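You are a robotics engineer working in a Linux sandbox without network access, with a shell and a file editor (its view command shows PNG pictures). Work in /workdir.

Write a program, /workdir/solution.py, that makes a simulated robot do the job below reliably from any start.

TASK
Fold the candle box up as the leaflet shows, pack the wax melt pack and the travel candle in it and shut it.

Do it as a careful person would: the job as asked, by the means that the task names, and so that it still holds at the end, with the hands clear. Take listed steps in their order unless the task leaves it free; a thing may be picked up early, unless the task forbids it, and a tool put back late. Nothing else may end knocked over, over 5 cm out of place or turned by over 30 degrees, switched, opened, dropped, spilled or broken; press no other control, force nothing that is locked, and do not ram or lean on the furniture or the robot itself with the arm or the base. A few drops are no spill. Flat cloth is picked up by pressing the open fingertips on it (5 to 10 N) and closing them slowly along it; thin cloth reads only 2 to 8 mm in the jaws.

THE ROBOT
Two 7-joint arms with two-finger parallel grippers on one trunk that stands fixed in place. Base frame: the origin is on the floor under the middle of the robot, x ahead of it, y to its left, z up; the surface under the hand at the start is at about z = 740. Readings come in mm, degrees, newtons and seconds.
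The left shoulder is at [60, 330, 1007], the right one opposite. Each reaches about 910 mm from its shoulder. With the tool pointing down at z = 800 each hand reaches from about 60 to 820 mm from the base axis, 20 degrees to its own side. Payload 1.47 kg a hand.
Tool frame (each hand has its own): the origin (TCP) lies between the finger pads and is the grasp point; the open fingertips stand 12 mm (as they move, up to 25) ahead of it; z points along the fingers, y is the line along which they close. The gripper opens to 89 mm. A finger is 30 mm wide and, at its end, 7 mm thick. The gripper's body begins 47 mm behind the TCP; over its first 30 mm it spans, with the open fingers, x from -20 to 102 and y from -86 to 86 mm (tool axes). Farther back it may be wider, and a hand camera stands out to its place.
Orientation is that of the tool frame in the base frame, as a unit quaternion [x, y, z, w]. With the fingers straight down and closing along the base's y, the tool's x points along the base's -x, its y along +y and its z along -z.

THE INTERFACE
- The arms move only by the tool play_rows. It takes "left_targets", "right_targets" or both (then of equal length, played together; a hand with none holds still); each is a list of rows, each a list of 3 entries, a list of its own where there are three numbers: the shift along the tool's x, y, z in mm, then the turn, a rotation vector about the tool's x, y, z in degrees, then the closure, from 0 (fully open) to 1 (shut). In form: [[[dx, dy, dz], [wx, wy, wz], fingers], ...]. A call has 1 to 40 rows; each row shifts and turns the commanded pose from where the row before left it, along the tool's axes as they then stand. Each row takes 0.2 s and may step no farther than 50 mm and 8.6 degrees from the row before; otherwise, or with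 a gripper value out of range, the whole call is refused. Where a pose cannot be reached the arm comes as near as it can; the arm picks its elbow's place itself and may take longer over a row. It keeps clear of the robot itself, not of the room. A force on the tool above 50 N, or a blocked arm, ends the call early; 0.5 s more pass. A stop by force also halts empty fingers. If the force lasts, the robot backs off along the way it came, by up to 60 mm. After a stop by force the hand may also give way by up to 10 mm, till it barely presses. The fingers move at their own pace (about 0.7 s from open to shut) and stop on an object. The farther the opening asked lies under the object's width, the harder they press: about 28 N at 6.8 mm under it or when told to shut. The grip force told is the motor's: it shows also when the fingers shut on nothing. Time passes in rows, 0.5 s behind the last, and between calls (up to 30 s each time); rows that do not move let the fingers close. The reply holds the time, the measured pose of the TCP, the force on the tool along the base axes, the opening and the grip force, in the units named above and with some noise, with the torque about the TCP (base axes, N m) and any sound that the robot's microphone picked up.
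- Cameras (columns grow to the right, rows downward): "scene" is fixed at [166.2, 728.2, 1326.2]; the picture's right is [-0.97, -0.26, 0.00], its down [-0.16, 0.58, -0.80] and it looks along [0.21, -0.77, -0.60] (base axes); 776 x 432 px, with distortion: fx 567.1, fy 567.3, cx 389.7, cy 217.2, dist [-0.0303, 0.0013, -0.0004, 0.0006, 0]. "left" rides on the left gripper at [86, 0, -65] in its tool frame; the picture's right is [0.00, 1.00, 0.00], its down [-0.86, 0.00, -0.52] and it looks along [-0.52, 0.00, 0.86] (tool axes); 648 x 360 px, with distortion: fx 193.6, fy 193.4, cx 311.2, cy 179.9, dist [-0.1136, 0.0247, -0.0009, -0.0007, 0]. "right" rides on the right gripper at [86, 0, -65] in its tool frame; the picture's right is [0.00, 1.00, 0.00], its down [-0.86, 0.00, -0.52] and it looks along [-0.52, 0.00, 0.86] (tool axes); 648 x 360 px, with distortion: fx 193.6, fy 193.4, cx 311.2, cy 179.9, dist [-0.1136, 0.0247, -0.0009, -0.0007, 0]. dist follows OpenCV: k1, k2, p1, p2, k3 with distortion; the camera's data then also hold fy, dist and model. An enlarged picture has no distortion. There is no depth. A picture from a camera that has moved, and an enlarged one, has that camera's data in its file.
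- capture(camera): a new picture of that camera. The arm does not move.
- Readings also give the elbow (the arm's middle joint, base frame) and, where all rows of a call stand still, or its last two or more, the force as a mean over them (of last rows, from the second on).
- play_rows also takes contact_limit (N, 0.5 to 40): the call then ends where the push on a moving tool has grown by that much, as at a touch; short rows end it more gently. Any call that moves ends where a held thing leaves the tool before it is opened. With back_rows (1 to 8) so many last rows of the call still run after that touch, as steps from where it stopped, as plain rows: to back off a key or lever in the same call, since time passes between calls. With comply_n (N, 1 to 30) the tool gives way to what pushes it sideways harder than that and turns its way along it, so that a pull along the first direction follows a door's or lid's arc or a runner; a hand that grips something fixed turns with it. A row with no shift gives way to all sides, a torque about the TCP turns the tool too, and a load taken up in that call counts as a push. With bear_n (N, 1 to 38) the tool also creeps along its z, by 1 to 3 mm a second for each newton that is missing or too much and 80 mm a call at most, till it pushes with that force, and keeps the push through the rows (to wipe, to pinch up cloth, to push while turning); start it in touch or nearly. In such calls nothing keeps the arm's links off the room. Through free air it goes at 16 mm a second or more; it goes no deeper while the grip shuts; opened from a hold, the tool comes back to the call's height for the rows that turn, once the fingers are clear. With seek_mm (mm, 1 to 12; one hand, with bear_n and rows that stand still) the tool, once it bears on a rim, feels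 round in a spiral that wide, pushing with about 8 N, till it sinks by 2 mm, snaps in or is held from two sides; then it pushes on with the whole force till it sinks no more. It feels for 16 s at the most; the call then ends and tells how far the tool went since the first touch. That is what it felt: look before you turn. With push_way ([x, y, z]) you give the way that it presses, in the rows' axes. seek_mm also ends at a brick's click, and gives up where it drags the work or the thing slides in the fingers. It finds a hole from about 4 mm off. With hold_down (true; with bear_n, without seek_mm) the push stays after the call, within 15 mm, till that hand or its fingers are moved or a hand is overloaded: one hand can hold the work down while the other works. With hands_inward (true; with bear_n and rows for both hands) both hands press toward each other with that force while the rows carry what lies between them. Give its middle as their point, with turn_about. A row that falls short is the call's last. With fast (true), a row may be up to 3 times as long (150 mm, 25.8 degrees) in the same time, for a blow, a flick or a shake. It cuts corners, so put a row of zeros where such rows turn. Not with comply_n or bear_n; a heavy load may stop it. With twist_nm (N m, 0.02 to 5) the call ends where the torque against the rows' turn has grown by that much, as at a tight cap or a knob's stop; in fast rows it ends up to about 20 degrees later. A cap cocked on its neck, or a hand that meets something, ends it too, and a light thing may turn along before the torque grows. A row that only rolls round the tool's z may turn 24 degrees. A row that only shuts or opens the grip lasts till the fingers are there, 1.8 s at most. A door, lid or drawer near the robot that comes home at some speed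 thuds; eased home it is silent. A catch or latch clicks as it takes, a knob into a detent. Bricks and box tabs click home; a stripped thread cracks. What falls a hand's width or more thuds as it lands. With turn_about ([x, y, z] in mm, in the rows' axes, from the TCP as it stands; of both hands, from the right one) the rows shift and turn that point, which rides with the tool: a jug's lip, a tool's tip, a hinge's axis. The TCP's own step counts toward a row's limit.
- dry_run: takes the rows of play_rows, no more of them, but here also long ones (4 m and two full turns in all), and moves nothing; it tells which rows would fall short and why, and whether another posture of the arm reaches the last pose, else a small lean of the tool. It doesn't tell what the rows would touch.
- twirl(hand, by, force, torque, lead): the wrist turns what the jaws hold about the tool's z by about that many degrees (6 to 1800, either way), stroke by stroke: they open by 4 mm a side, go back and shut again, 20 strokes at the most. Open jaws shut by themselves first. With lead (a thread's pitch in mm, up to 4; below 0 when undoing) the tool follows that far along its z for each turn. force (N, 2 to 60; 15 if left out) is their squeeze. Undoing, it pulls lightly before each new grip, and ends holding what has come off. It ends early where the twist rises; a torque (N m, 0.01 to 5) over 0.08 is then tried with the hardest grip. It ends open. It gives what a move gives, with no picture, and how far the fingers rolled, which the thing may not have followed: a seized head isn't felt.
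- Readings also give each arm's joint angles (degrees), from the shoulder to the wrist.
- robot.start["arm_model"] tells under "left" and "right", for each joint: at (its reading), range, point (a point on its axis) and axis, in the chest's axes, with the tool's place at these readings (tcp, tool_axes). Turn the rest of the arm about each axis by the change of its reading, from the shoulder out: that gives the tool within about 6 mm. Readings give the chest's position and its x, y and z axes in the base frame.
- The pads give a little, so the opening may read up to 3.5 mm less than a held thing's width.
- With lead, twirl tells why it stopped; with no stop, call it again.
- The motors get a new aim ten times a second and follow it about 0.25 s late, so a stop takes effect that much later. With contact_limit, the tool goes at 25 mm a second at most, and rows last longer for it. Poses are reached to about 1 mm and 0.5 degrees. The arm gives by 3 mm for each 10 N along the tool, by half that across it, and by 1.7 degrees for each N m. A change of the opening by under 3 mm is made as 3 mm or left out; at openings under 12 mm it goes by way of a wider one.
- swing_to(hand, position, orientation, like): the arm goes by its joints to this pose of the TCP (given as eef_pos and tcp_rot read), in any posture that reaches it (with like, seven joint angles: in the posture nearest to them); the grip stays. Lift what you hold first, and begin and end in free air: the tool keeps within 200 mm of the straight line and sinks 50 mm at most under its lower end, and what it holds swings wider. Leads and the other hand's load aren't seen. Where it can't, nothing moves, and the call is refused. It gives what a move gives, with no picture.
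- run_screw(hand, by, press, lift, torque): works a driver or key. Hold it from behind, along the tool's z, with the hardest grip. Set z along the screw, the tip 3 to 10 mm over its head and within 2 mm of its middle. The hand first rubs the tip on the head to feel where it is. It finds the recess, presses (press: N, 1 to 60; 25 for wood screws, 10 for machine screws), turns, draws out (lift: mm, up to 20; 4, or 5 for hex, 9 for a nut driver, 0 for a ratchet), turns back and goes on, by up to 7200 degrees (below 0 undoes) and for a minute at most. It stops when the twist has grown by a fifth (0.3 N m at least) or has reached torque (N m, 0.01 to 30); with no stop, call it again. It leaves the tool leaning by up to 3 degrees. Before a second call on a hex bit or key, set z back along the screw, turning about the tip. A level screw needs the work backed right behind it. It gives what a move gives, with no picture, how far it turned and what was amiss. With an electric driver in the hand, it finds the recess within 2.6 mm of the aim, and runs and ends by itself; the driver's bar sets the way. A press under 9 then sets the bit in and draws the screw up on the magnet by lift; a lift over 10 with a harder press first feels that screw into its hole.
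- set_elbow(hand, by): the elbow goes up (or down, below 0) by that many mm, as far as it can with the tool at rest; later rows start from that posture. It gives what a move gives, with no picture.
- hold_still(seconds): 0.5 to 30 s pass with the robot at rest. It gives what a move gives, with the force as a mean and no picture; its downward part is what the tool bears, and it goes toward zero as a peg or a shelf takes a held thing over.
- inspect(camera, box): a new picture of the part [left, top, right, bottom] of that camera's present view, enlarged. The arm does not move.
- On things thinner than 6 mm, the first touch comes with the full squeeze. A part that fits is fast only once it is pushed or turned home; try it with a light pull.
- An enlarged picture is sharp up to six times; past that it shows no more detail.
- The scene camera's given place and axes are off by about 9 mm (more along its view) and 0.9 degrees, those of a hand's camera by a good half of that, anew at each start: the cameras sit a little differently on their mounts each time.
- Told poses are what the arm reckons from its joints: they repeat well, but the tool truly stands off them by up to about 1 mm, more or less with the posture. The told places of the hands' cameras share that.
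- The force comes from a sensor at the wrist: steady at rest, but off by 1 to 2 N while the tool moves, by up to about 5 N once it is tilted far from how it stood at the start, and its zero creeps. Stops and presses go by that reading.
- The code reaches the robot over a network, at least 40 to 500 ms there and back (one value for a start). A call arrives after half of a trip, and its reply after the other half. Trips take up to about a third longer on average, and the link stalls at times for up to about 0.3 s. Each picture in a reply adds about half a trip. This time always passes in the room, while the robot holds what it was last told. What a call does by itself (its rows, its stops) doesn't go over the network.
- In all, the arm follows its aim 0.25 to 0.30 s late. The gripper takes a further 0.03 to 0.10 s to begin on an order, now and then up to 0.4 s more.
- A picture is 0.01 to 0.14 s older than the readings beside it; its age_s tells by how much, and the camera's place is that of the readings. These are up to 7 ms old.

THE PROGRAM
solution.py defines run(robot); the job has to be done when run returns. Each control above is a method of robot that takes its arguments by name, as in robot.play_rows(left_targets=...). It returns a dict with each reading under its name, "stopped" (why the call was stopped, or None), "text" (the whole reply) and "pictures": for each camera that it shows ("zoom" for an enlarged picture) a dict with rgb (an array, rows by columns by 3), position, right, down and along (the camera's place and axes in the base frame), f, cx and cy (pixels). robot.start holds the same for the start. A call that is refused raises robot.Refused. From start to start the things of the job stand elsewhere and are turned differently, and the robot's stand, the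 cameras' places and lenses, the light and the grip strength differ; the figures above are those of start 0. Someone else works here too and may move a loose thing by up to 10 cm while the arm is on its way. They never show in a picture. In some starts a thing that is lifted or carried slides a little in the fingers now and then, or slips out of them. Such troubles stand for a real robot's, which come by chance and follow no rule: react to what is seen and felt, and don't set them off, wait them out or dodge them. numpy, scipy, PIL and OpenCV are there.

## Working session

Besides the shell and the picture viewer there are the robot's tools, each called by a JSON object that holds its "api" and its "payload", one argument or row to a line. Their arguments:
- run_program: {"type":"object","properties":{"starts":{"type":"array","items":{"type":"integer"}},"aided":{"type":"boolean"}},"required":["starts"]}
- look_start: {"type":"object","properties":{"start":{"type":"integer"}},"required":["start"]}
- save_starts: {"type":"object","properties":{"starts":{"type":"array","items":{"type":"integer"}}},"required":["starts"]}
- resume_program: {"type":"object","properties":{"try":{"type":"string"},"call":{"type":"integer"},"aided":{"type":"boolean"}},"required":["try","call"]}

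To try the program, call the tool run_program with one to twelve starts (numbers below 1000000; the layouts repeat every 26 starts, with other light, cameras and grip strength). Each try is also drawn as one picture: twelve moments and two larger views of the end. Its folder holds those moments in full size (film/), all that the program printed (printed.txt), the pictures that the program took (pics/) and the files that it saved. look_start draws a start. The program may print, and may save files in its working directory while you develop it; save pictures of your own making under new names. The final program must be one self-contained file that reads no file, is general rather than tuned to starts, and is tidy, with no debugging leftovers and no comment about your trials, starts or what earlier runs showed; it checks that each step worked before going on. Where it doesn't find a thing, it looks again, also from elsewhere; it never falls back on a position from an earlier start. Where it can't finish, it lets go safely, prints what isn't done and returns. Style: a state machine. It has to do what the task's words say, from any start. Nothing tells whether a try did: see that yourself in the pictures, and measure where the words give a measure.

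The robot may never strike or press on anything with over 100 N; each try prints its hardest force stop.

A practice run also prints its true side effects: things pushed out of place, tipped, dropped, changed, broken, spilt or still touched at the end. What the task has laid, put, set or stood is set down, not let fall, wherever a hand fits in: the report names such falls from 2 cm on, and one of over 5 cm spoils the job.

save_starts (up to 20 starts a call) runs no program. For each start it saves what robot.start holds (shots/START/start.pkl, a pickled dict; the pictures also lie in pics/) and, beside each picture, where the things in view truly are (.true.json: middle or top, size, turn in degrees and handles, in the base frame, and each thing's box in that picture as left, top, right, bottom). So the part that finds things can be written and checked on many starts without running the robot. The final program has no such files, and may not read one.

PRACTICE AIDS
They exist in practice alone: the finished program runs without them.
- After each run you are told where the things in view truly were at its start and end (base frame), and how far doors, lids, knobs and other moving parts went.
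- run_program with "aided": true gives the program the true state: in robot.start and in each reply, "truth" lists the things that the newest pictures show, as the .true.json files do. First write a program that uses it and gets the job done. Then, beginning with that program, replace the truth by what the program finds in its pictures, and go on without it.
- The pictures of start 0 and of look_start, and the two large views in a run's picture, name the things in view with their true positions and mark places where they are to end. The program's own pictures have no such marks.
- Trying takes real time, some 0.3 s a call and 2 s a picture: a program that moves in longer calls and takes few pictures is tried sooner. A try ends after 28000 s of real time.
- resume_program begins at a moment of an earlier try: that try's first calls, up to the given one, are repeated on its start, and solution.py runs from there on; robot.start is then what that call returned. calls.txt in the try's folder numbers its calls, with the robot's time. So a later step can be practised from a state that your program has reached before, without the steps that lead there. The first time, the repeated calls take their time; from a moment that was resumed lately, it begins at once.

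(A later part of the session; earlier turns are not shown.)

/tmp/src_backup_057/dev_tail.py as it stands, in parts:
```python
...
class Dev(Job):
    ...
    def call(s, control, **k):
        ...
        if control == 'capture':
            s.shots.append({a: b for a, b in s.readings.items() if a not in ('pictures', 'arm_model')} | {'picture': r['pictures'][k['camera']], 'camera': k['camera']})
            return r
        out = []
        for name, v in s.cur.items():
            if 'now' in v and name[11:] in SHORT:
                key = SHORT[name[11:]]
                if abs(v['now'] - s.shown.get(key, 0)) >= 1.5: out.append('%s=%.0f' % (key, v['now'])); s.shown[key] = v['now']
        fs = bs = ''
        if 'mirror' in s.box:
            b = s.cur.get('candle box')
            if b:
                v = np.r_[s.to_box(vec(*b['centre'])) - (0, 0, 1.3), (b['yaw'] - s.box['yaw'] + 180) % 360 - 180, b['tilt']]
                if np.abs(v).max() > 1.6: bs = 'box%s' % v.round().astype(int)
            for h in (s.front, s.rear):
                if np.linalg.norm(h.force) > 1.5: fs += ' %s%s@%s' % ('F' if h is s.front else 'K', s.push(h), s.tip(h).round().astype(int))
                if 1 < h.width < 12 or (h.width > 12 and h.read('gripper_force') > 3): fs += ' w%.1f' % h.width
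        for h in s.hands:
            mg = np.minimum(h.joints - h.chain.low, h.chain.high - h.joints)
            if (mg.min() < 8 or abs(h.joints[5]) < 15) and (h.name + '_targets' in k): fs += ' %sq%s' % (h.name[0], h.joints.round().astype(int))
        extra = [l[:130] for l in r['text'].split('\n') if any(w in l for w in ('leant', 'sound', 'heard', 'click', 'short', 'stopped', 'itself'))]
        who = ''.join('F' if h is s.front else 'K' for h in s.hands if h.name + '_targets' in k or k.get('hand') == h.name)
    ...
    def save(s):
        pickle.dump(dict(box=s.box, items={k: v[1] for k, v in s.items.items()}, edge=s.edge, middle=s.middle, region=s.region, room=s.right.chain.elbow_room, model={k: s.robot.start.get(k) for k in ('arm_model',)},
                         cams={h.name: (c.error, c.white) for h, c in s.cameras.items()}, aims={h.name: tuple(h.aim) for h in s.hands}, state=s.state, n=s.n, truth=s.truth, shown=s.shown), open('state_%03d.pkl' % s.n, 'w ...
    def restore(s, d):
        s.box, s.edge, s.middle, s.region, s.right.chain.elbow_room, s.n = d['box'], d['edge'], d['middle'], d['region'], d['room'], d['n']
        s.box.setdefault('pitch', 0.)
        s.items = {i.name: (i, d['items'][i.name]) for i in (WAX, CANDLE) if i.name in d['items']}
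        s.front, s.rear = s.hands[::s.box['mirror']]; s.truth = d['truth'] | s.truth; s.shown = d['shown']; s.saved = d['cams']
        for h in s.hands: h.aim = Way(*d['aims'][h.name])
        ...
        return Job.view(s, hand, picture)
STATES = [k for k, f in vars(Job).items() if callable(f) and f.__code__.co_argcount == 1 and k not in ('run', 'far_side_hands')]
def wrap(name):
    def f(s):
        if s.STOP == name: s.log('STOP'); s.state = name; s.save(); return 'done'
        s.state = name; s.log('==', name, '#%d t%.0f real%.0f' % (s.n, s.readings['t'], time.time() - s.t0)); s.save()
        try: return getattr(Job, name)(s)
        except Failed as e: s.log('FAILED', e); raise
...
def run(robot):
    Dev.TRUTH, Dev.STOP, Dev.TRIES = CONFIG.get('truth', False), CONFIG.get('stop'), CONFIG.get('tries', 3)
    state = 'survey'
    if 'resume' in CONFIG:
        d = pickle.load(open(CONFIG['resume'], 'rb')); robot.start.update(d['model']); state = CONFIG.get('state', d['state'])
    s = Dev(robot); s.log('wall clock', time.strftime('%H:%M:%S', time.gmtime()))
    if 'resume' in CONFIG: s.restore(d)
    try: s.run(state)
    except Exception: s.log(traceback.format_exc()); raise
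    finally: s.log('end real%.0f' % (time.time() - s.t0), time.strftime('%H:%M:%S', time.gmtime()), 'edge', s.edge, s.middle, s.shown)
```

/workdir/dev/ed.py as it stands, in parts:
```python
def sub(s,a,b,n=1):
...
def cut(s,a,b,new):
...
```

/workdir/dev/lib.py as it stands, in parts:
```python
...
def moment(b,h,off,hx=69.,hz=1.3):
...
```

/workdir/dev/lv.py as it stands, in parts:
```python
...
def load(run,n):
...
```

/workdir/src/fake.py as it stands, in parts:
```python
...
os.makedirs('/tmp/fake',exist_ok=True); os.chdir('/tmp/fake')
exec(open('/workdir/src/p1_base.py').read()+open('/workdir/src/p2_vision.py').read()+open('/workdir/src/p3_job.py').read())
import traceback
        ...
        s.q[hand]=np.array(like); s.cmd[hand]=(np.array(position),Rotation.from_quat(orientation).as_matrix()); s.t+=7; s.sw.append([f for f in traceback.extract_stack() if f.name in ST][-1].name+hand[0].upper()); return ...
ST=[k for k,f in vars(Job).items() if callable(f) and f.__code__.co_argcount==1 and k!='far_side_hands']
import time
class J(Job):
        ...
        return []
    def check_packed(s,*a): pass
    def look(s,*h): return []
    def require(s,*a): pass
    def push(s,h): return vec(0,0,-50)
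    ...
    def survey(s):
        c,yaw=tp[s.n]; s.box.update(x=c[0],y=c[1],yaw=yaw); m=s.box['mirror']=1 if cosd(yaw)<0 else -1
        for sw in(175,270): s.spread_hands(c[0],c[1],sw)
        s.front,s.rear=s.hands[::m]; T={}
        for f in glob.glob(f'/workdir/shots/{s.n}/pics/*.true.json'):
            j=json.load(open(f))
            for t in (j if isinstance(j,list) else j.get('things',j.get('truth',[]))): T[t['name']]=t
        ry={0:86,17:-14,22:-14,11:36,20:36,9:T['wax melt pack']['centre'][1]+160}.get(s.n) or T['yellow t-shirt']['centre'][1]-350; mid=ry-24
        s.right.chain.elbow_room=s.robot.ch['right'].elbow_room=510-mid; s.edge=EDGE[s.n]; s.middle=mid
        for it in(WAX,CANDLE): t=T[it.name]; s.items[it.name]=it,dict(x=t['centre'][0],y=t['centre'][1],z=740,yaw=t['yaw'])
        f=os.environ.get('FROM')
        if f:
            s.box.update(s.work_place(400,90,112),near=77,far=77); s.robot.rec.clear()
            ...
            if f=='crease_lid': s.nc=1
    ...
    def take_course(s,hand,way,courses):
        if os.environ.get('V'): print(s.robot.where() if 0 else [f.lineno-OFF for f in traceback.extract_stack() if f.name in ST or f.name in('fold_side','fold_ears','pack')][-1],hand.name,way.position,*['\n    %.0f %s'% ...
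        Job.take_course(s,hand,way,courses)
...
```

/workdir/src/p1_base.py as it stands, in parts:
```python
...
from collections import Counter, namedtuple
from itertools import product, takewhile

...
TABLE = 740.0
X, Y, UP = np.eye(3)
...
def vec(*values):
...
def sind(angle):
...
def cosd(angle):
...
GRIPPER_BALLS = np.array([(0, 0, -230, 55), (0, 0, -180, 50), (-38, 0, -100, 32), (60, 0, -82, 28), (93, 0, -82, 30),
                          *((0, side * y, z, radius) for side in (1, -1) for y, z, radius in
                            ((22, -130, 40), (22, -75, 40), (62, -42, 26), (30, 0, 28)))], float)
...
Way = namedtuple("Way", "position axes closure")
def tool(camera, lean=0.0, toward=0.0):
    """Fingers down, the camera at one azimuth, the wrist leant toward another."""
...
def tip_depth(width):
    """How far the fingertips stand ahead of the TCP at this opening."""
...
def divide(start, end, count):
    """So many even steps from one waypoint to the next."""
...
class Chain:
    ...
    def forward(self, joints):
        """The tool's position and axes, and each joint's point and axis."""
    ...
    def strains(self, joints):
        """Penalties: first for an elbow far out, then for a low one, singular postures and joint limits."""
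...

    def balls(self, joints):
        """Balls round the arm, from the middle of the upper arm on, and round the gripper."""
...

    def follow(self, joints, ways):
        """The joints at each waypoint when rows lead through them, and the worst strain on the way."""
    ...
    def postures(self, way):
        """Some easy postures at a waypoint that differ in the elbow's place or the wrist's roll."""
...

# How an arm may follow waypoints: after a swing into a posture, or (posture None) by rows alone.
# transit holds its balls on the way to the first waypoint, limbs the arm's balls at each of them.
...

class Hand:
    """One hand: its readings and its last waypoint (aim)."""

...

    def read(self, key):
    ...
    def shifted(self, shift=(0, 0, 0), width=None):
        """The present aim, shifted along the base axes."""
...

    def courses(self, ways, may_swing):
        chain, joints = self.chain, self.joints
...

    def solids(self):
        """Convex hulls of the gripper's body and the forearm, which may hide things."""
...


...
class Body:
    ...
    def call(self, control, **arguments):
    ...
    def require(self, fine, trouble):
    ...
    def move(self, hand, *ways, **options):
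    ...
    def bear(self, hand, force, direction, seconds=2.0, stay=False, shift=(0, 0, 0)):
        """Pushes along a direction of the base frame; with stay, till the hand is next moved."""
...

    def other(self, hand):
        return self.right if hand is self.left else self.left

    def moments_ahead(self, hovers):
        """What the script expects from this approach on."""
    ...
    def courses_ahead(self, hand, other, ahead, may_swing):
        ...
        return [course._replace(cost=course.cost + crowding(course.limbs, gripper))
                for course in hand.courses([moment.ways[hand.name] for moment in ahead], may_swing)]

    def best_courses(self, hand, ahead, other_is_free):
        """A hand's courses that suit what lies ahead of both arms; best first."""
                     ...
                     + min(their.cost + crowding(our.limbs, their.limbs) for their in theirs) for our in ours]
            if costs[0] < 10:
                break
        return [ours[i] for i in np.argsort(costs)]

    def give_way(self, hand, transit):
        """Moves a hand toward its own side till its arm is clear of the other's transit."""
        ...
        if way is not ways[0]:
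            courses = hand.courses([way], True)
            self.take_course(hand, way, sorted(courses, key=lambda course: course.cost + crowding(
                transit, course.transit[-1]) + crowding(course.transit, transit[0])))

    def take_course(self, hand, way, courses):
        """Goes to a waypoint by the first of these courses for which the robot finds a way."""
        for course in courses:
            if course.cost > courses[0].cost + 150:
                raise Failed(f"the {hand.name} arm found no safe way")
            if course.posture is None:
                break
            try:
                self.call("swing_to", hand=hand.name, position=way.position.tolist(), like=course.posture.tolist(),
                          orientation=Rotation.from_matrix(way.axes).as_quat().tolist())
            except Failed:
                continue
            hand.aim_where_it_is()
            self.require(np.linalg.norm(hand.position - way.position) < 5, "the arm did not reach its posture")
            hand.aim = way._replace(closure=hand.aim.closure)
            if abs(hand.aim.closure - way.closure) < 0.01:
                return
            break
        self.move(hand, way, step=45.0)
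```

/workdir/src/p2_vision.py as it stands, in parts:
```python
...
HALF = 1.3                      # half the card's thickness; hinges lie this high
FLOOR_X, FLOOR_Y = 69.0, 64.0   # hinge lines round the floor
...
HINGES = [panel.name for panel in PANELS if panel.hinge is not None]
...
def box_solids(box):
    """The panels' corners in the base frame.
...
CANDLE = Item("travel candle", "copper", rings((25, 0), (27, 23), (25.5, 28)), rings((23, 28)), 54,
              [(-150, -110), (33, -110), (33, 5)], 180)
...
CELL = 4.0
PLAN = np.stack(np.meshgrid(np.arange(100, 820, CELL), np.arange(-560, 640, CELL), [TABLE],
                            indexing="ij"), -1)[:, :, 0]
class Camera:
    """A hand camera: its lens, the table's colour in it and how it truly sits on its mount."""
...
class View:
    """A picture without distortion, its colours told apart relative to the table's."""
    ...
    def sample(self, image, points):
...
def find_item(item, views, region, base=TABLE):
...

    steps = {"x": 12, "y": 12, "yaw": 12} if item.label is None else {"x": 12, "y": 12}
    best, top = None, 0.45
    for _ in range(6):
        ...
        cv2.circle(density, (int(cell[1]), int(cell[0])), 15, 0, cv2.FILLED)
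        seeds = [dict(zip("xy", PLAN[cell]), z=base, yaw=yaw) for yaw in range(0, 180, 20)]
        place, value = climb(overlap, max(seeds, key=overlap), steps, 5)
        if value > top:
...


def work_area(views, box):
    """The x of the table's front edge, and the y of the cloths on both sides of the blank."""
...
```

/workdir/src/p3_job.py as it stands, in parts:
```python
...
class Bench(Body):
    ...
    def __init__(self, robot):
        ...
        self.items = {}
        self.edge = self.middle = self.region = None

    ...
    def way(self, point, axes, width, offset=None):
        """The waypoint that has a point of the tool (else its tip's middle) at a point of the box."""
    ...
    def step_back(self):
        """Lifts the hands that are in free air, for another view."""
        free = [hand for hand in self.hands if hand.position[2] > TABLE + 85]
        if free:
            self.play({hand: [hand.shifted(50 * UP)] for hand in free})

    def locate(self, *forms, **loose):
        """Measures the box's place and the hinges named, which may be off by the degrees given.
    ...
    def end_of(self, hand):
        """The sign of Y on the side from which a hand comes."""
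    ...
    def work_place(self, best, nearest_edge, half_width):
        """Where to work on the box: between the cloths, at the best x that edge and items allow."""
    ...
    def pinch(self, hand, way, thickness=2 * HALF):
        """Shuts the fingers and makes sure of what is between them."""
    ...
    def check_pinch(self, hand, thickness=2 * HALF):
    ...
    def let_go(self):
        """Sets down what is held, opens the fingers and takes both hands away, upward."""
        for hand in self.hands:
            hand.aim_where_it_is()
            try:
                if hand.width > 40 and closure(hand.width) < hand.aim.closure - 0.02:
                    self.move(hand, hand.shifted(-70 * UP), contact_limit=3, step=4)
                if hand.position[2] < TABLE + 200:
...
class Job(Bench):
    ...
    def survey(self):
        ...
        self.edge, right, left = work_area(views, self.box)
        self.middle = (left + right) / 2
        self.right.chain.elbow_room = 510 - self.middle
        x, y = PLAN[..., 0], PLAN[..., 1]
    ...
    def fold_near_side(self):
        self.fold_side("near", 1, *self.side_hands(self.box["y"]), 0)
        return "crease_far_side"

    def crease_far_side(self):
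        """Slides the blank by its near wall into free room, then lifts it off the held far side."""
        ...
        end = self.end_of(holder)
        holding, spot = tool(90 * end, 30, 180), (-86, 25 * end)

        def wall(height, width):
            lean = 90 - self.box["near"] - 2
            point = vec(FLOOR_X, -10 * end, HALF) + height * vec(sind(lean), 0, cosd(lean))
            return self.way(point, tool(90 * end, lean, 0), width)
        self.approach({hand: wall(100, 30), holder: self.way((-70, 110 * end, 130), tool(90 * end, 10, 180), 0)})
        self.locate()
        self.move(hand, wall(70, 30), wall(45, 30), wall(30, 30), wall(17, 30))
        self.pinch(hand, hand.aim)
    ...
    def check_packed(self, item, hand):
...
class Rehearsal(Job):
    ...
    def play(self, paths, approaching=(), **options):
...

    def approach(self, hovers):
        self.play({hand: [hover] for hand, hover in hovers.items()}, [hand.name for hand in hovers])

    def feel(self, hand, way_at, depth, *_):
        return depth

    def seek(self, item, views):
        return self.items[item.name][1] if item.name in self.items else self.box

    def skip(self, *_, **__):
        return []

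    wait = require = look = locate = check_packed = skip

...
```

View /tmp/sheet.png

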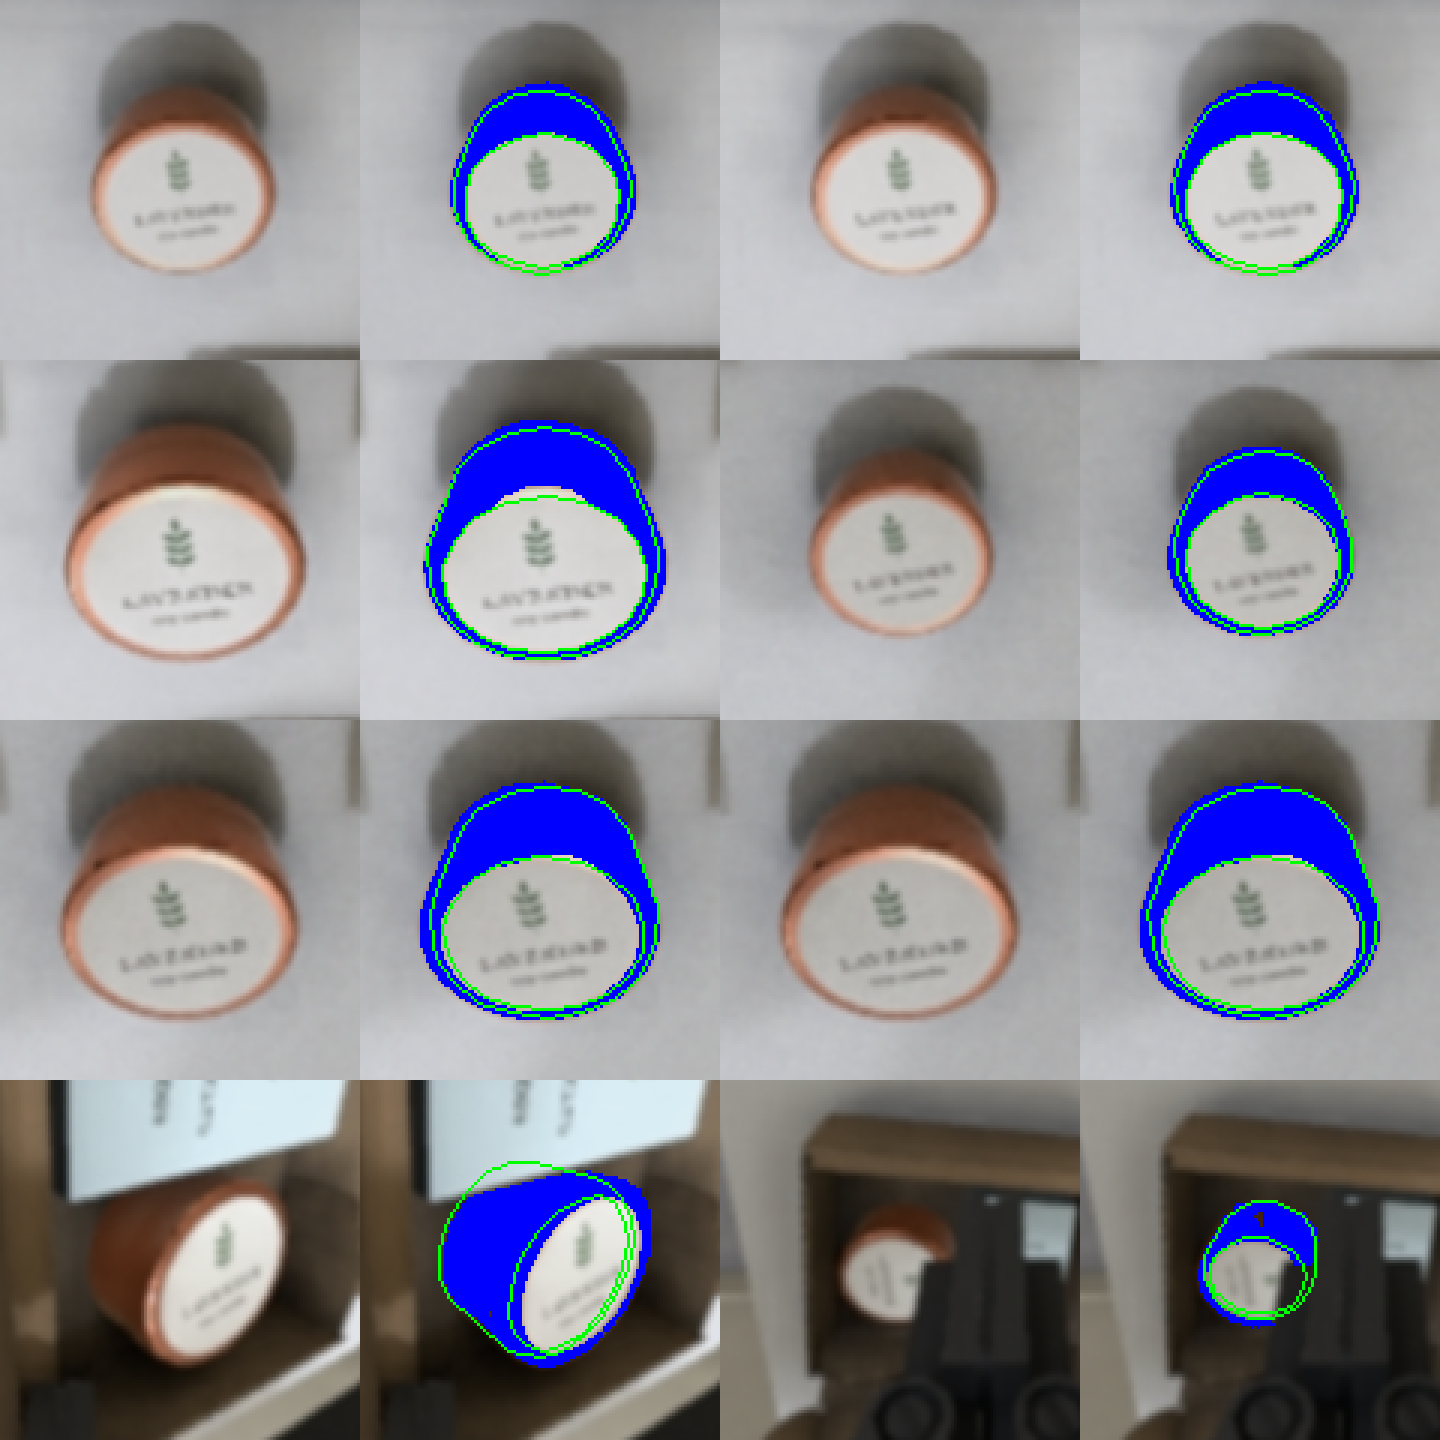

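```bash
cd /workdir; python - <<'E'
exec(open('/workdir/dev/ed.py').read())
p='/workdir/src/p2_vision.py'; s=open(p).read()
s=sub(s,'''    steps = {"x": 12, "y": 12, "yaw": 12} if item.label is None else {"x": 12, "y": 12}
''','''    if item is CANDLE:
        steps, offsets = {"x": 6, "y": 6}, list(product(range(-27, 28, 9), range(-27, 28, 9), [0]))
    else:
        steps, offsets = {"x": 12, "y": 12, "yaw": 12}, list(product([0], [0], range(0, 180, 20)))
''')
s=sub(s,'''        seeds = [dict(zip("xy", PLAN[cell]), z=base, yaw=yaw) for yaw in range(0, 180, 20)]
''','''        x, y, _ = PLAN[cell]
        seeds = [{"x": x + dx, "y": y + dy, "z": base, "yaw": yaw} for dx, dy, yaw in offsets]
''')
open(p,'w').write(s)
p='/workdir/src/fake.py'; s=open(p).read()
s=sub(s,"17:-14,22:-14,","17:86,22:86,")
open(p,'w').write(s)
E
python /tmp/c.py | cut -c1-30,100-; tail -1 runs/058_start*/log.txt | cut -c1-60; V=4 FROM=fold_front_wall STOP=check_front_wall python src/fake.py 5 | tail -22;  grep -n "box.update(WALL_LOCKED" src/p3_job.py; sed -n 112,150p runs/058_start0/log.txt | cut -c1-200
```

```text
058_start0 31 pack_candle 0.93: np.float64(535.75), 'y': np.float64(172.0), 'z': 740.0, 'yaw': 0}
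058_start0 33 pack_candle 0.93': np.float64(536.125), 'y': np.float64(172.0), 'z': 740.0, 'yaw': 0}
058_start0 34 pack_candle 0.95': np.float64(535.375), 'y': np.float64(172.0), 'z': 740.0, 'yaw': 0}
058_start24 32 pack_candle 0.9x': np.float64(676.125), 'y': np.float64(212.75), 'z': 740.0, 'yaw': 0}
058_start24 35 pack_candle 0.9x': np.float64(676.125), 'y': np.float64(213.0), 'z': 740.0, 'yaw': 0}
058_start24 36 pack_candle 0.9x': np.float64(675.75), 'y': np.float64(213.25), 'z': 740.0, 'yaw': 0}
053_start8 30 tuck_wings 0.783: np.float64(402.875), 'y': np.float64(-48.25), 'z': 740.0, 'yaw': 0}
053_start8 31 tuck_flap 0.8086 np.float64(385.25), 'y': np.float64(-32.25), 'z': 740.0, 'yaw': 0}
-758 left [465. 255. 960.] 
    0 None
-758 right [420. -30. 900.] 
    5 None
-758 left [420. 210. 900.] 
    0 None
422 left [380. 245. 848.] 
    8 [ -9. -13.   9. 155.  45.  49. -34.] 
    9 [  3. -13.  -4. 155.  42.  47. -32.] 
    9 [-31. -15.  30. 154.  50.  52. -38.] 
    11 [ 18. -14. -19. 156.  38.  44. -29.]
422 right [326.  37. 873.] 
    8 None 
    15 [ 89.  -3. -38. 142.  19.  28. 125.] 
    16 [ 74.  -3. -22. 142.  21.  29. 124.] 
    19 [ 54.  -3.  -3. 141.  23.  29. 122.]
459 right [317. 116. 871.] 
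    7 [144.  45. -78. 128.  23.  32. 146.] 
    8 [   3.   35.   76.  123.  -77.   68. -150.] 
    9 [   9.   25.   66.  123.  -69.   59. -153.] 
    9 [  19.   18.   54.  124.  -63.   53. -156.]
The box is folded, packed and shut.
456:        self.box.update(WALL_LOCKED, top=60, inner=118)
#122 t255 L1205 K F[-3.4 1.7 -17 ]@[-1 -126 5] LBE=83 LS=75 
#123 t257 L1207 F 
== fold_front_wall #123 t257 real609
#124 t263 L1234 Fswing 
#125 t266 L1234 Kswing 
#126 t267 L1234 K 
 loc19 0.93 [-1.2 0.7 -0.1] 
#129 t270 L1236 K rq[71 15 -5 140 46 12 112] 
#130 t271 L1237 K w2.8 rq[71 15 -6 140 45 12 112] RS=90 
 loc20 0.92 [-2 1.1 0.1] 
#133 t274 L1245 K w2.8 RS=69 box[6 -1 33 0 21] 
#134 t275 L1247 F w2.8 box[7 -1 33 0 21] 
#135 t277 L1248 F w2.8 box[7 -1 33 0 21] 
#136 t279 L1249 FK F[0.2 3.4 0 ]@[20 -144 6] K[0.1 -2 -0.7]@[70 12 10] w2.8 rq[70 15 -5 140 46 12 112] RS=90 IW=7 WT=9 FW=13 box[2 0 1 0 0] 
#137 t280 L1251 K F[0.5 4 0 ]@[20 -144 6] K[-3.7 -7.6 -16.8]@[70 12 10] w3.1 rq[70 15 -5 140 45 12 112] box[2 0 0 0 0] 
#138 t284 L1253 F F[-0.3 2.1 0.3]@[-33 -75 62] K[-1.1 -3.6 -13.4]@[69 11 9] w3.1 IW=6 WT=7 LFE=88 FW=86 RFE=89 
#139 t290 L1254 F F[-1.9 3.3 -5.9]@[-34 -37 49] K[-0.5 -2.3 -13.6]@[69 10 9] w3.1 IW=60 WT=26 LFE=96 FW=92 RFE=109 
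#140 t294 L1259 F F[-4.1 3 -27.2]@[-37 -25 31] K[0.2 -1.5 -11.1]@[69 10 9] w3.1 IW=97 LFE=93 WT=19 LS=78 RFE=104 
#141 t297 L1262 F F[-3.1 -12.6 -18.5]@[-37 -38 21] K[4.1 3.8 -8.9]@[67 7 8] w3.1 LFE=89 IW=108 WT=32 LS=82 FW=89 RFE=89 box[-1 -6 0 0 0] 
#142 t299 L1264 F F[0.1 -10 -12.2]@[-38 -41 13] K[4.5 5.9 -4.3]@[67 6 8] w3.1 IW=112 WT=45 LS=85 box[-1 -6 0 1 0] 
#143 t301 L1265 Fbear F[-3 -10.3 -2.5]@[-33 -56 6] K[3.4 9.5 -2.8]@[69 4 8] w3.6 IW=122 WT=57 FW=91 LS=87 box[2 -11 1 2 0] 
#144 t303 L1266 Fbear F[-2.1 -9.5 -5.8]@[-34 -56 4] K[3.4 9.8 -2.7]@[69 4 8] w3.6 WT=58 box[2 -11 1 2 0] 
#145 t306 L1266 Fbear F[-10.2 -3.2 -31.6]@[-35 -55 2] K[3.8 9.2 -2.6]@[69 4 8] w3.6 IW=119 box[2 -11 1 2 0] 
#146 t308 L1266 Fbear F[3.4 -3.1 -30.8]@[-34 -55 3] K[2.9 8.3 -4.3]@[69 4 8] w3.6 WT=60 box[2 -11 1 2 0] 
#147 t309 L1266 Fbear F[-1.8 -5.4 -30.7]@[-35 -55 3] K[4 10.4 -0.9]@[69 4 8] w3.6 box[2 -11 1 2 0] 
#148 t311 L1266 Fbear F[-1.4 -1.9 -33.3]@[-34 -55 3] K[3.3 8.7 -3.1]@[69 4 8] w3.6 box[2 -11 0 2 0] 
#149 t313 L1266 Fbear F[3 -8.6 -28.8]@[-34 -55 3] K[2.8 8.5 -4.4]@[69 4 8] w3.6 box[2 -11 0 2 0] 
#150 t316 L1267 K F[2 -6.9 -30.6]@[-34 -55 3] box[2 -11 1 2 0] 
#151 t322 L1271 Kswing F[1.2 -5.3 -31.6]@[-34 -44 3] IW=118 box[2 0 0 2 0] 
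#152 t324 L1271 K F[1.6 -5.2 -30.9]@[-34 -44 3] box[2 0 0 2 0] 
 loc21 0.97 [0.8 0.2 0.5] 
#155 t326 L1273 K F[0.9 -5.9 -32.2]@[-39 -43 3] 
#156 t328 L1275 Kbear F[1.3 -5.3 -31.3]@[-39 -43 3] K[-1.1 -3.8 -8.9]@[51 -60 45] WT=62 
#157 t330 L1275 Kbear F[1.7 -4.3 -31.1]@[-39 -43 2] K[-2.5 -9.6 -19.8]@[51 -61 44] IW=114 WT=65 
#158 t333 L1275 Kbear F[1.7 -3.2 -31.7]@[-39 -43 2] K[-4.8 -13.5 -32.5]@[51 -62 42] IW=98 WT=82 LS=88 heard: click, click
#159 t335 L1278 K F[1.5 -3.8 -32 ]@[-39 -43 2] 
#160 t337 L1279 F FW=89 box[6 1 1 0 0] 
#161 t338 L1280 FK box[6 1 1 0 0] 
== check_front_wall #161 t338 real891tail: option used in invalid context -- 1
```

```bash
cd /workdir
python - <<'E'
exec(open('/workdir/dev/ed.py').read())
p='/workdir/src/p1_base.py'; s=open(p).read()
s=cut(s,'# How an arm may follow waypoints','class Hand:','''# How an arm may follow waypoints: by rows alone, or after a swing into a posture. transit holds its
# balls on the way to the first waypoint, limbs the arm's balls at each of them.
Course = namedtuple("Course", "swing cost transit limbs")
Swing = namedtuple("Swing", "start end posture")


''')
s=cut(s,'    def courses(self, ways, may_swing):','    def solids(self):','''    def aloft(self, way, other):
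        """A waypoint near this one with room for a swing, also from the other hand's position."""
        x, y, z = way.position - 60 * way.axes[:, 2]
        if np.hypot(x - other[0], y - other[1]) < 200:
            y = other[1] + 200 * self.chain.outward
        return Way(vec(min(x, 560), y, max(z, TABLE + 210)), way.axes, self.aim.closure)

    def courses(self, ways, other=None):
        """The courses for following waypoints; with the other hand's position, also those with a swing."""
        chain = self.chain

        def rows(joints, start, end, count):
            return chain.follow(joints, [start, *divide(start, end, count)])
        options = [(None, *rows(self.joints, self.aim, ways[0], 9))]
        if other is not None:
            start, end = self.aloft(self.aim, other), self.aloft(ways[0], other)
            rising, at_first = rows(self.joints, self.aim, start, 3)
            for posture in chain.postures(end):
                swinging = np.linspace(rising[-1], posture, 10)
                sinking, at_last = rows(posture, end, ways[0], 4)
                effort = 5 + np.abs(posture - rising[-1]).sum() / 300 + chain.swing_strain(swinging)
                options.append((Swing(start, end, posture), [*rising, *swinging, *sinking],
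                                at_first + at_last / 2 + effort))
        found = []
        for swing, transit, cost in options:
            path, strain = chain.follow(transit[-1], ways)
            found.append(Course(swing, strain + cost / (1 if swing else 2), np.array([*map(chain.balls, transit[1:])]),
                                np.array([chain.balls(at)[:-len(GRIPPER_BALLS)] for at in path])))
        return found

''')
s=sub(s,'''    def balls(self, joints):''','''    def swing_strain(self, path):
        """Grows as joints along a swing take the elbow far out, or the tool down or off the straight line."""
        places = np.array([self.forward(joints)[0] for joints in path])
        astray = np.linalg.norm(places - np.linspace(places[0], places[-1], len(path)), axis=1).max()
        sunk = places[[0, -1], 2].min() - places[:, 2].min()
        return max(self.strains(joints)[0] for joints in path) + (astray / 110) ** 4 + (sunk / 25) ** 4

    def balls(self, joints):''')
s=cut(s,'    def approach(self, hovers):','    def other(self, hand):','''    def approach(self, hovers):
        """Takes hands to waypoints in free air, the farther one first, in postures fit for what is to follow."""
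        ahead = self.moments_ahead(hovers)
        waiting = sorted(hovers, key=lambda hand: hovers[hand].position[0])
        while waiting:
            hand = waiting.pop()
            courses = self.best_courses(hand, ahead, bool(waiting))
            for other in waiting:
                self.give_way(other, courses[0].transit)
            self.take_course(hand, hovers[hand], courses)

''')
s=sub(s,'''                for course in hand.courses([moment.ways[hand.name] for moment in ahead], may_swing)]''','''                for course in hand.courses([moment.ways[hand.name] for moment in ahead],
                                           other.position if may_swing else None)]''')
s=sub(s,'''            courses = hand.courses([way], True)
''','''            courses = hand.courses([way], self.other(hand).position)
''')
s=sub(s,'''            if costs[0] < 10:
                break
        return [ours[i] for i in np.argsort(costs)]''','''            if costs[0] < 12:
                break
        return [ours[i]._replace(cost=costs[i]) for i in np.argsort(costs)]''')
i=s.index('    def take_course(self, hand')
s=s[:i]+'''    def take_course(self, hand, way, courses):
        """Goes to a waypoint by the first of these courses for which the robot finds a way."""
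        for course in courses:
            self.require(course.cost < courses[0].cost + 100, f"the {hand.name} arm found no safe way")
            if course.swing is None or self.swing(hand, *course.swing):
                break
        self.move(hand, way, step=45.0)

    def swing(self, hand, start, end, posture):
        """Goes by rows to one waypoint and by the joints to another; tells whether the robot would."""
        if hand.aim is not start:
            self.move(hand, start, step=45.0)
            hand.aim = start
        try:
            self.call("swing_to", hand=hand.name, position=end.position.tolist(), like=posture.tolist(),
                      orientation=Rotation.from_matrix(end.axes).as_quat().tolist())
        except Failed:
            return False
        hand.aim = end
        self.require(np.linalg.norm(hand.position - end.position) < 5, "the arm did not reach its posture")
        return True
'''
open(p,'w').write(s)

p='/workdir/src/p2_vision.py'; s=open(p).read()
i=s.index('def work_area(views, box):')
s=s[:i]+'''def cloth_plan(views):
    """The cells of the plan that most views show under cloth."""
    votes = sum(view.sample(view.cloth & view.seen, PLAN) for view in views)
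    voters = sum(view.sample(view.seen & (view.light > -1.3), PLAN) for view in views)
    return votes > 0.6 * voters + 0.1


def work_area(views, box):
    """The x of the table's front edge, and the y of the cloths on both sides of the blank."""
    middle = np.abs(PLAN[0, :, 1] - box["y"]) < 250
    steps = 0
    for view in views:
        light = view.sample(view.light, PLAN)
        seen = cv2.erode(view.sample(view.seen & ~view.card, PLAN), np.ones((5, 5))) > 0.99
        steps = steps + (np.clip(light[2:] - light[:-2], -0.3, 0.3) * (seen[2:] & seen[:-2]))[:, middle]
    ahead = PLAN[1:-1, 0, 0]
    edge = ahead[np.argmax(steps.sum(axis=1) * (ahead < box["x"]))]
    band = (PLAN[:, 0, 0] > edge + 20) & (PLAN[:, 0, 0] < edge + 220)
    taken = PLAN[0, cloth_plan(views)[band].sum(axis=0) >= 4, 1]
    right = max(taken[taken < box["y"] - 100], default=box["y"] - 320)
    left = min(taken[taken > box["y"] + 100], default=box["y"] + 320)
    return edge, right, left


def find_snag(views, box):
    """Where a finger can hold down a cloth that lies on the blank's end; None if the blank is free."""
    outside = np.ones(PLAN.shape[:2], np.uint8)
    for solid in box_solids(box):
        cells = np.round((solid - PLAN[0, 0])[:, 1::-1] / CELL).astype(np.int32)
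        cv2.fillConvexPoly(outside, cv2.convexHull(cells), 0)
    distance = CELL * cv2.distanceTransform(outside, cv2.DIST_L2, 5)
    _, patches, measures, _ = cv2.connectedComponentsWithStats(np.uint8(cloth_plan(views)))
    cloth = (patches > 0) & (measures[patches, cv2.CC_STAT_AREA] > 200)
    touching, beside = PLAN[cloth & (distance < 5)], PLAN[cloth & (np.abs(distance - 20) < 3)]
    if len(touching) < 3 or not len(beside):
        return None
    behind = touching.mean(axis=0) + 40 * np.sign(touching[0, 1] - box["y"]) * Y
    return beside[np.argmin(np.linalg.norm(beside - behind, axis=1))]
'''
open(p,'w').write(s)

p='/workdir/src/p3_job.py'; s=open(p).read()
s=sub(s,'self.edge = self.middle = self.region = None','self.edge = self.middle = self.region = self.snag = None')
s=sub(s,'''        free = [hand for hand in self.hands if hand.position[2] > TABLE + 85]
        if free:
            self.play({hand: [hand.shifted(50 * UP)] for hand in free})
''','''        for hand in self.hands:
            if hand.position[2] > TABLE + 85:
                with suppress(Failed):
                    self.move(hand, hand.shifted(50 * UP))
''')
s=sub(s,'''        self.middle = (left + right) / 2
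''','''        self.middle, self.snag = (left + right) / 2, find_snag(views, self.box)
''')
s=sub(s,'''        return "crease_far_side"

    def crease_far_side(self):''','''        return "crease_far_side" if self.snag is None else "free_blank"

    def near_wall(self, end, height, width):
        """A hand astride the near wall, its camera toward one end."""
        lean = 90 - self.box["near"] - 2
        point = vec(FLOOR_X, -10 * end, HALF) + height * vec(sind(lean), 0, cosd(lean))
        return self.way(point, tool(90 * end, lean, 0), width)

    def free_blank(self):
        """Holds down the cloth in which the blank's end lies, and draws the blank out by its near wall."""
        holder, hand = self.hands if self.snag[1] > self.box["y"] else self.hands[::-1]
        wall = partial(self.near_wall, self.end_of(holder))

        def over_cloth(height, closure=1.0):
            return Way(self.snag + (tip_depth(0) + height) * UP, tool(0), closure)
        self.approach({hand: wall(100, 30), holder: over_cloth(120)})
        self.locate()
        self.move(hand, *(wall(height, 30) for height in (70, 45, 30, 17)))
        self.pinch(hand, hand.aim)
        self.move(holder, over_cloth(25), step=12)
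        self.bear(holder, 10, -UP, 2.4, stay=True)
        self.box.update(self.work_place(400, 90, 112))
        self.move(hand, *divide(hand.aim, wall(17, 0), 24))
        self.check_pinch(hand)
        self.move(holder, over_cloth(70), step=10)
        self.play({hand: [wall(17, 30)] * 3 + [wall(100, 30)], holder: [over_cloth(150)] * 4})
        self.look_for_snag()
        return "crease_far_side" if self.snag is None else "free_blank"

    def look_for_snag(self):
        self.snag = find_snag(self.locate(), self.box)

    def crease_far_side(self):''')
s=sub(s,'''        holding, spot = tool(90 * end, 30, 180), (-86, 25 * end)

        def wall(height, width):
            lean = 90 - self.box["near"] - 2
            point = vec(FLOOR_X, -10 * end, HALF) + height * vec(sind(lean), 0, cosd(lean))
            return self.way(point, tool(90 * end, lean, 0), width)
''','''        holding, spot, wall = tool(90 * end, 30, 180), (-86, 25 * end), partial(self.near_wall, end)
''')
s=sub(s,'''        self.move(hand, wall(70, 30), wall(45, 30), wall(30, 30), wall(17, 30))''','''        self.move(hand, *(wall(height, 30) for height in (70, 45, 30, 17)))''')
s=sub(s,'wait = require = look = locate = check_packed = skip','wait = require = look = locate = check_packed = look_for_snag = skip')
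open(p,'w').write(s)
p='/workdir/src/p1_base.py'; s=open(p).read()
s=sub(s,'from itertools import','from contextlib import suppress\nfrom functools import partial\nfrom itertools import')
open(p,'w').write(s)
p='/workdir/src/fake.py'; s=open(p).read()
s=sub(s,"    def check_packed(s,*a): pass\n","    def check_packed(s,*a): pass\n    def look_for_snag(s): s.snag=None\n")
s=sub(s,"        f=os.environ.get('FROM')\n","        if s.n in(1,2,3,4,5,12,15,23,25): s.snag=vec(s.edge+140,mid+{2:349,25:349,4:330}.get(s.n,305),740)\n        f=os.environ.get('FROM')\n")
s=sub(s,"(c.cost,c.posture)","(c.cost,c.swing and c.swing.posture)")
s=sub(s,"k!='far_side_hands']","k!='look_for_snag']")
open(p,'w').write(s)
p='/workdir/src/dev_tail.py'; s=open(p).read()
s=sub(s,"('run', 'far_side_hands')","('run', 'look_for_snag')")
s=sub(s,"edge=s.edge, middle=s.middle,","edge=s.edge, snag=s.snag, middle=s.middle,")
s=sub(s,"s.box.setdefault('pitch', 0.)","s.box.setdefault('pitch', 0.); s.snag = d.get('snag')")
s=sub(s,"        fs = bs = ''\n","""        fs = bs = ''
        for name in ('yellow t-shirt', 'towel', 'box leaflet', 'wax melt pack', 'travel candle'):
            if name in s.cur:
                c = vec(*s.cur[name]['centre'])
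                if np.abs(c - s.shown.setdefault('_' + name, c)).max() > 3: out.append('%s%s' % (name[-6:], c.round().astype(int))); s.shown['_' + name] = c
""")
s=sub(s,"s.edge, s.middle, s.shown)","s.edge, s.middle, {k: round(v) for k, v in s.shown.items() if k[0] != '_'})")
s=sub(s,"time.time() - s.t0)); s.save()\n        try","time.time() - s.t0), '' if s.snag is None else s.snag); s.save()\n        try")
open(p,'w').write(s)
E
cat > /tmp/sn.py <<'E'
import sys; sys.path.insert(0,'/workdir/dev')
from lv import *
tp=pickle.load(open('/workdir/dev/trueposes.pkl','rb'))
for run in ('058_start0','058_start2','058_start5','058_start24','055_start20'):
    a,b=load(run,1),load(run,2); box={**a['true'],'mirror':1}; print(run,find_snag(a['views']+b['views'],box),work_area(a['views']+b['views'],box))
for n in range(26):
    st=pickle.load(open(f'/workdir/shots/{n}/start.pkl','rb')); c,yaw=tp[n]; hs=[Hand(h,st) for h in('left','right')]
    box=dict.fromkeys([*HINGES,'rise','pitch'],0.); box.update(x=c[0],y=c[1],yaw=yaw,mirror=1)
    V=[View(Camera(st['pictures'][h]),st['pictures'][h],hs[0].solids()+hs[1].solids()) for h in('left','right')]
    e,r,l=work_area(V,box); s=find_snag(V,box); print(n,e,(r+l)/2,l-r,s if s is None else s[:2]-(e,(r+l)/2))
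E
python /tmp/sn.py
```

```text
058_start0 None (np.float64(200.0), np.float64(-240.0), np.float64(332.0))
058_start2 [380. 312. 740.] (np.float64(248.0), np.float64(-316.0), np.float64(236.0))
058_start5 [392. 320. 740.] (np.float64(248.0), np.float64(-256.0), np.float64(288.0))
058_start24 None (np.float64(348.0), np.float64(-212.0), np.float64(324.0))
055_start20 None (np.float64(220.0), np.float64(-292.0), np.float64(280.0))
0 208.0 60.0 552.0 None
1 252.0 58.0 540.0 [136. 286.]
2 240.0 -48.0 576.0 [136. 360.]
3 296.0 -96.0 552.0 [148. 316.]
4 300.0 56.0 568.0 [156. 336.]
5 248.0 16.0 560.0 [144. 304.]
6 296.0 -96.0 576.0 None
7 104.0 60.0 600.0 None
8 300.0 -104.0 576.0 None
9 240.0 -44.0 576.0 None
10 348.0 54.0 548.0 None
11 252.0 18.0 532.0 None
12 340.0 56.0 584.0 [ 28. 296.]
13 384.0 68.0 568.0 None
14 292.0 54.0 572.0 None
15 304.0 -38.0 548.0 [144. 314.]
16 348.0 14.0 540.0 None
17 344.0 60.0 552.0 None
18 372.0 68.0 552.0 None
19 320.0 10.0 540.0 None
20 300.0 16.0 536.0 None
21 304.0 -22.0 548.0 None
22 300.0 64.0 528.0 None
23 348.0 -34.0 532.0 None
24 356.0 52.0 560.0 None
25 376.0 -30.0 564.0 [-12. 338.]
```

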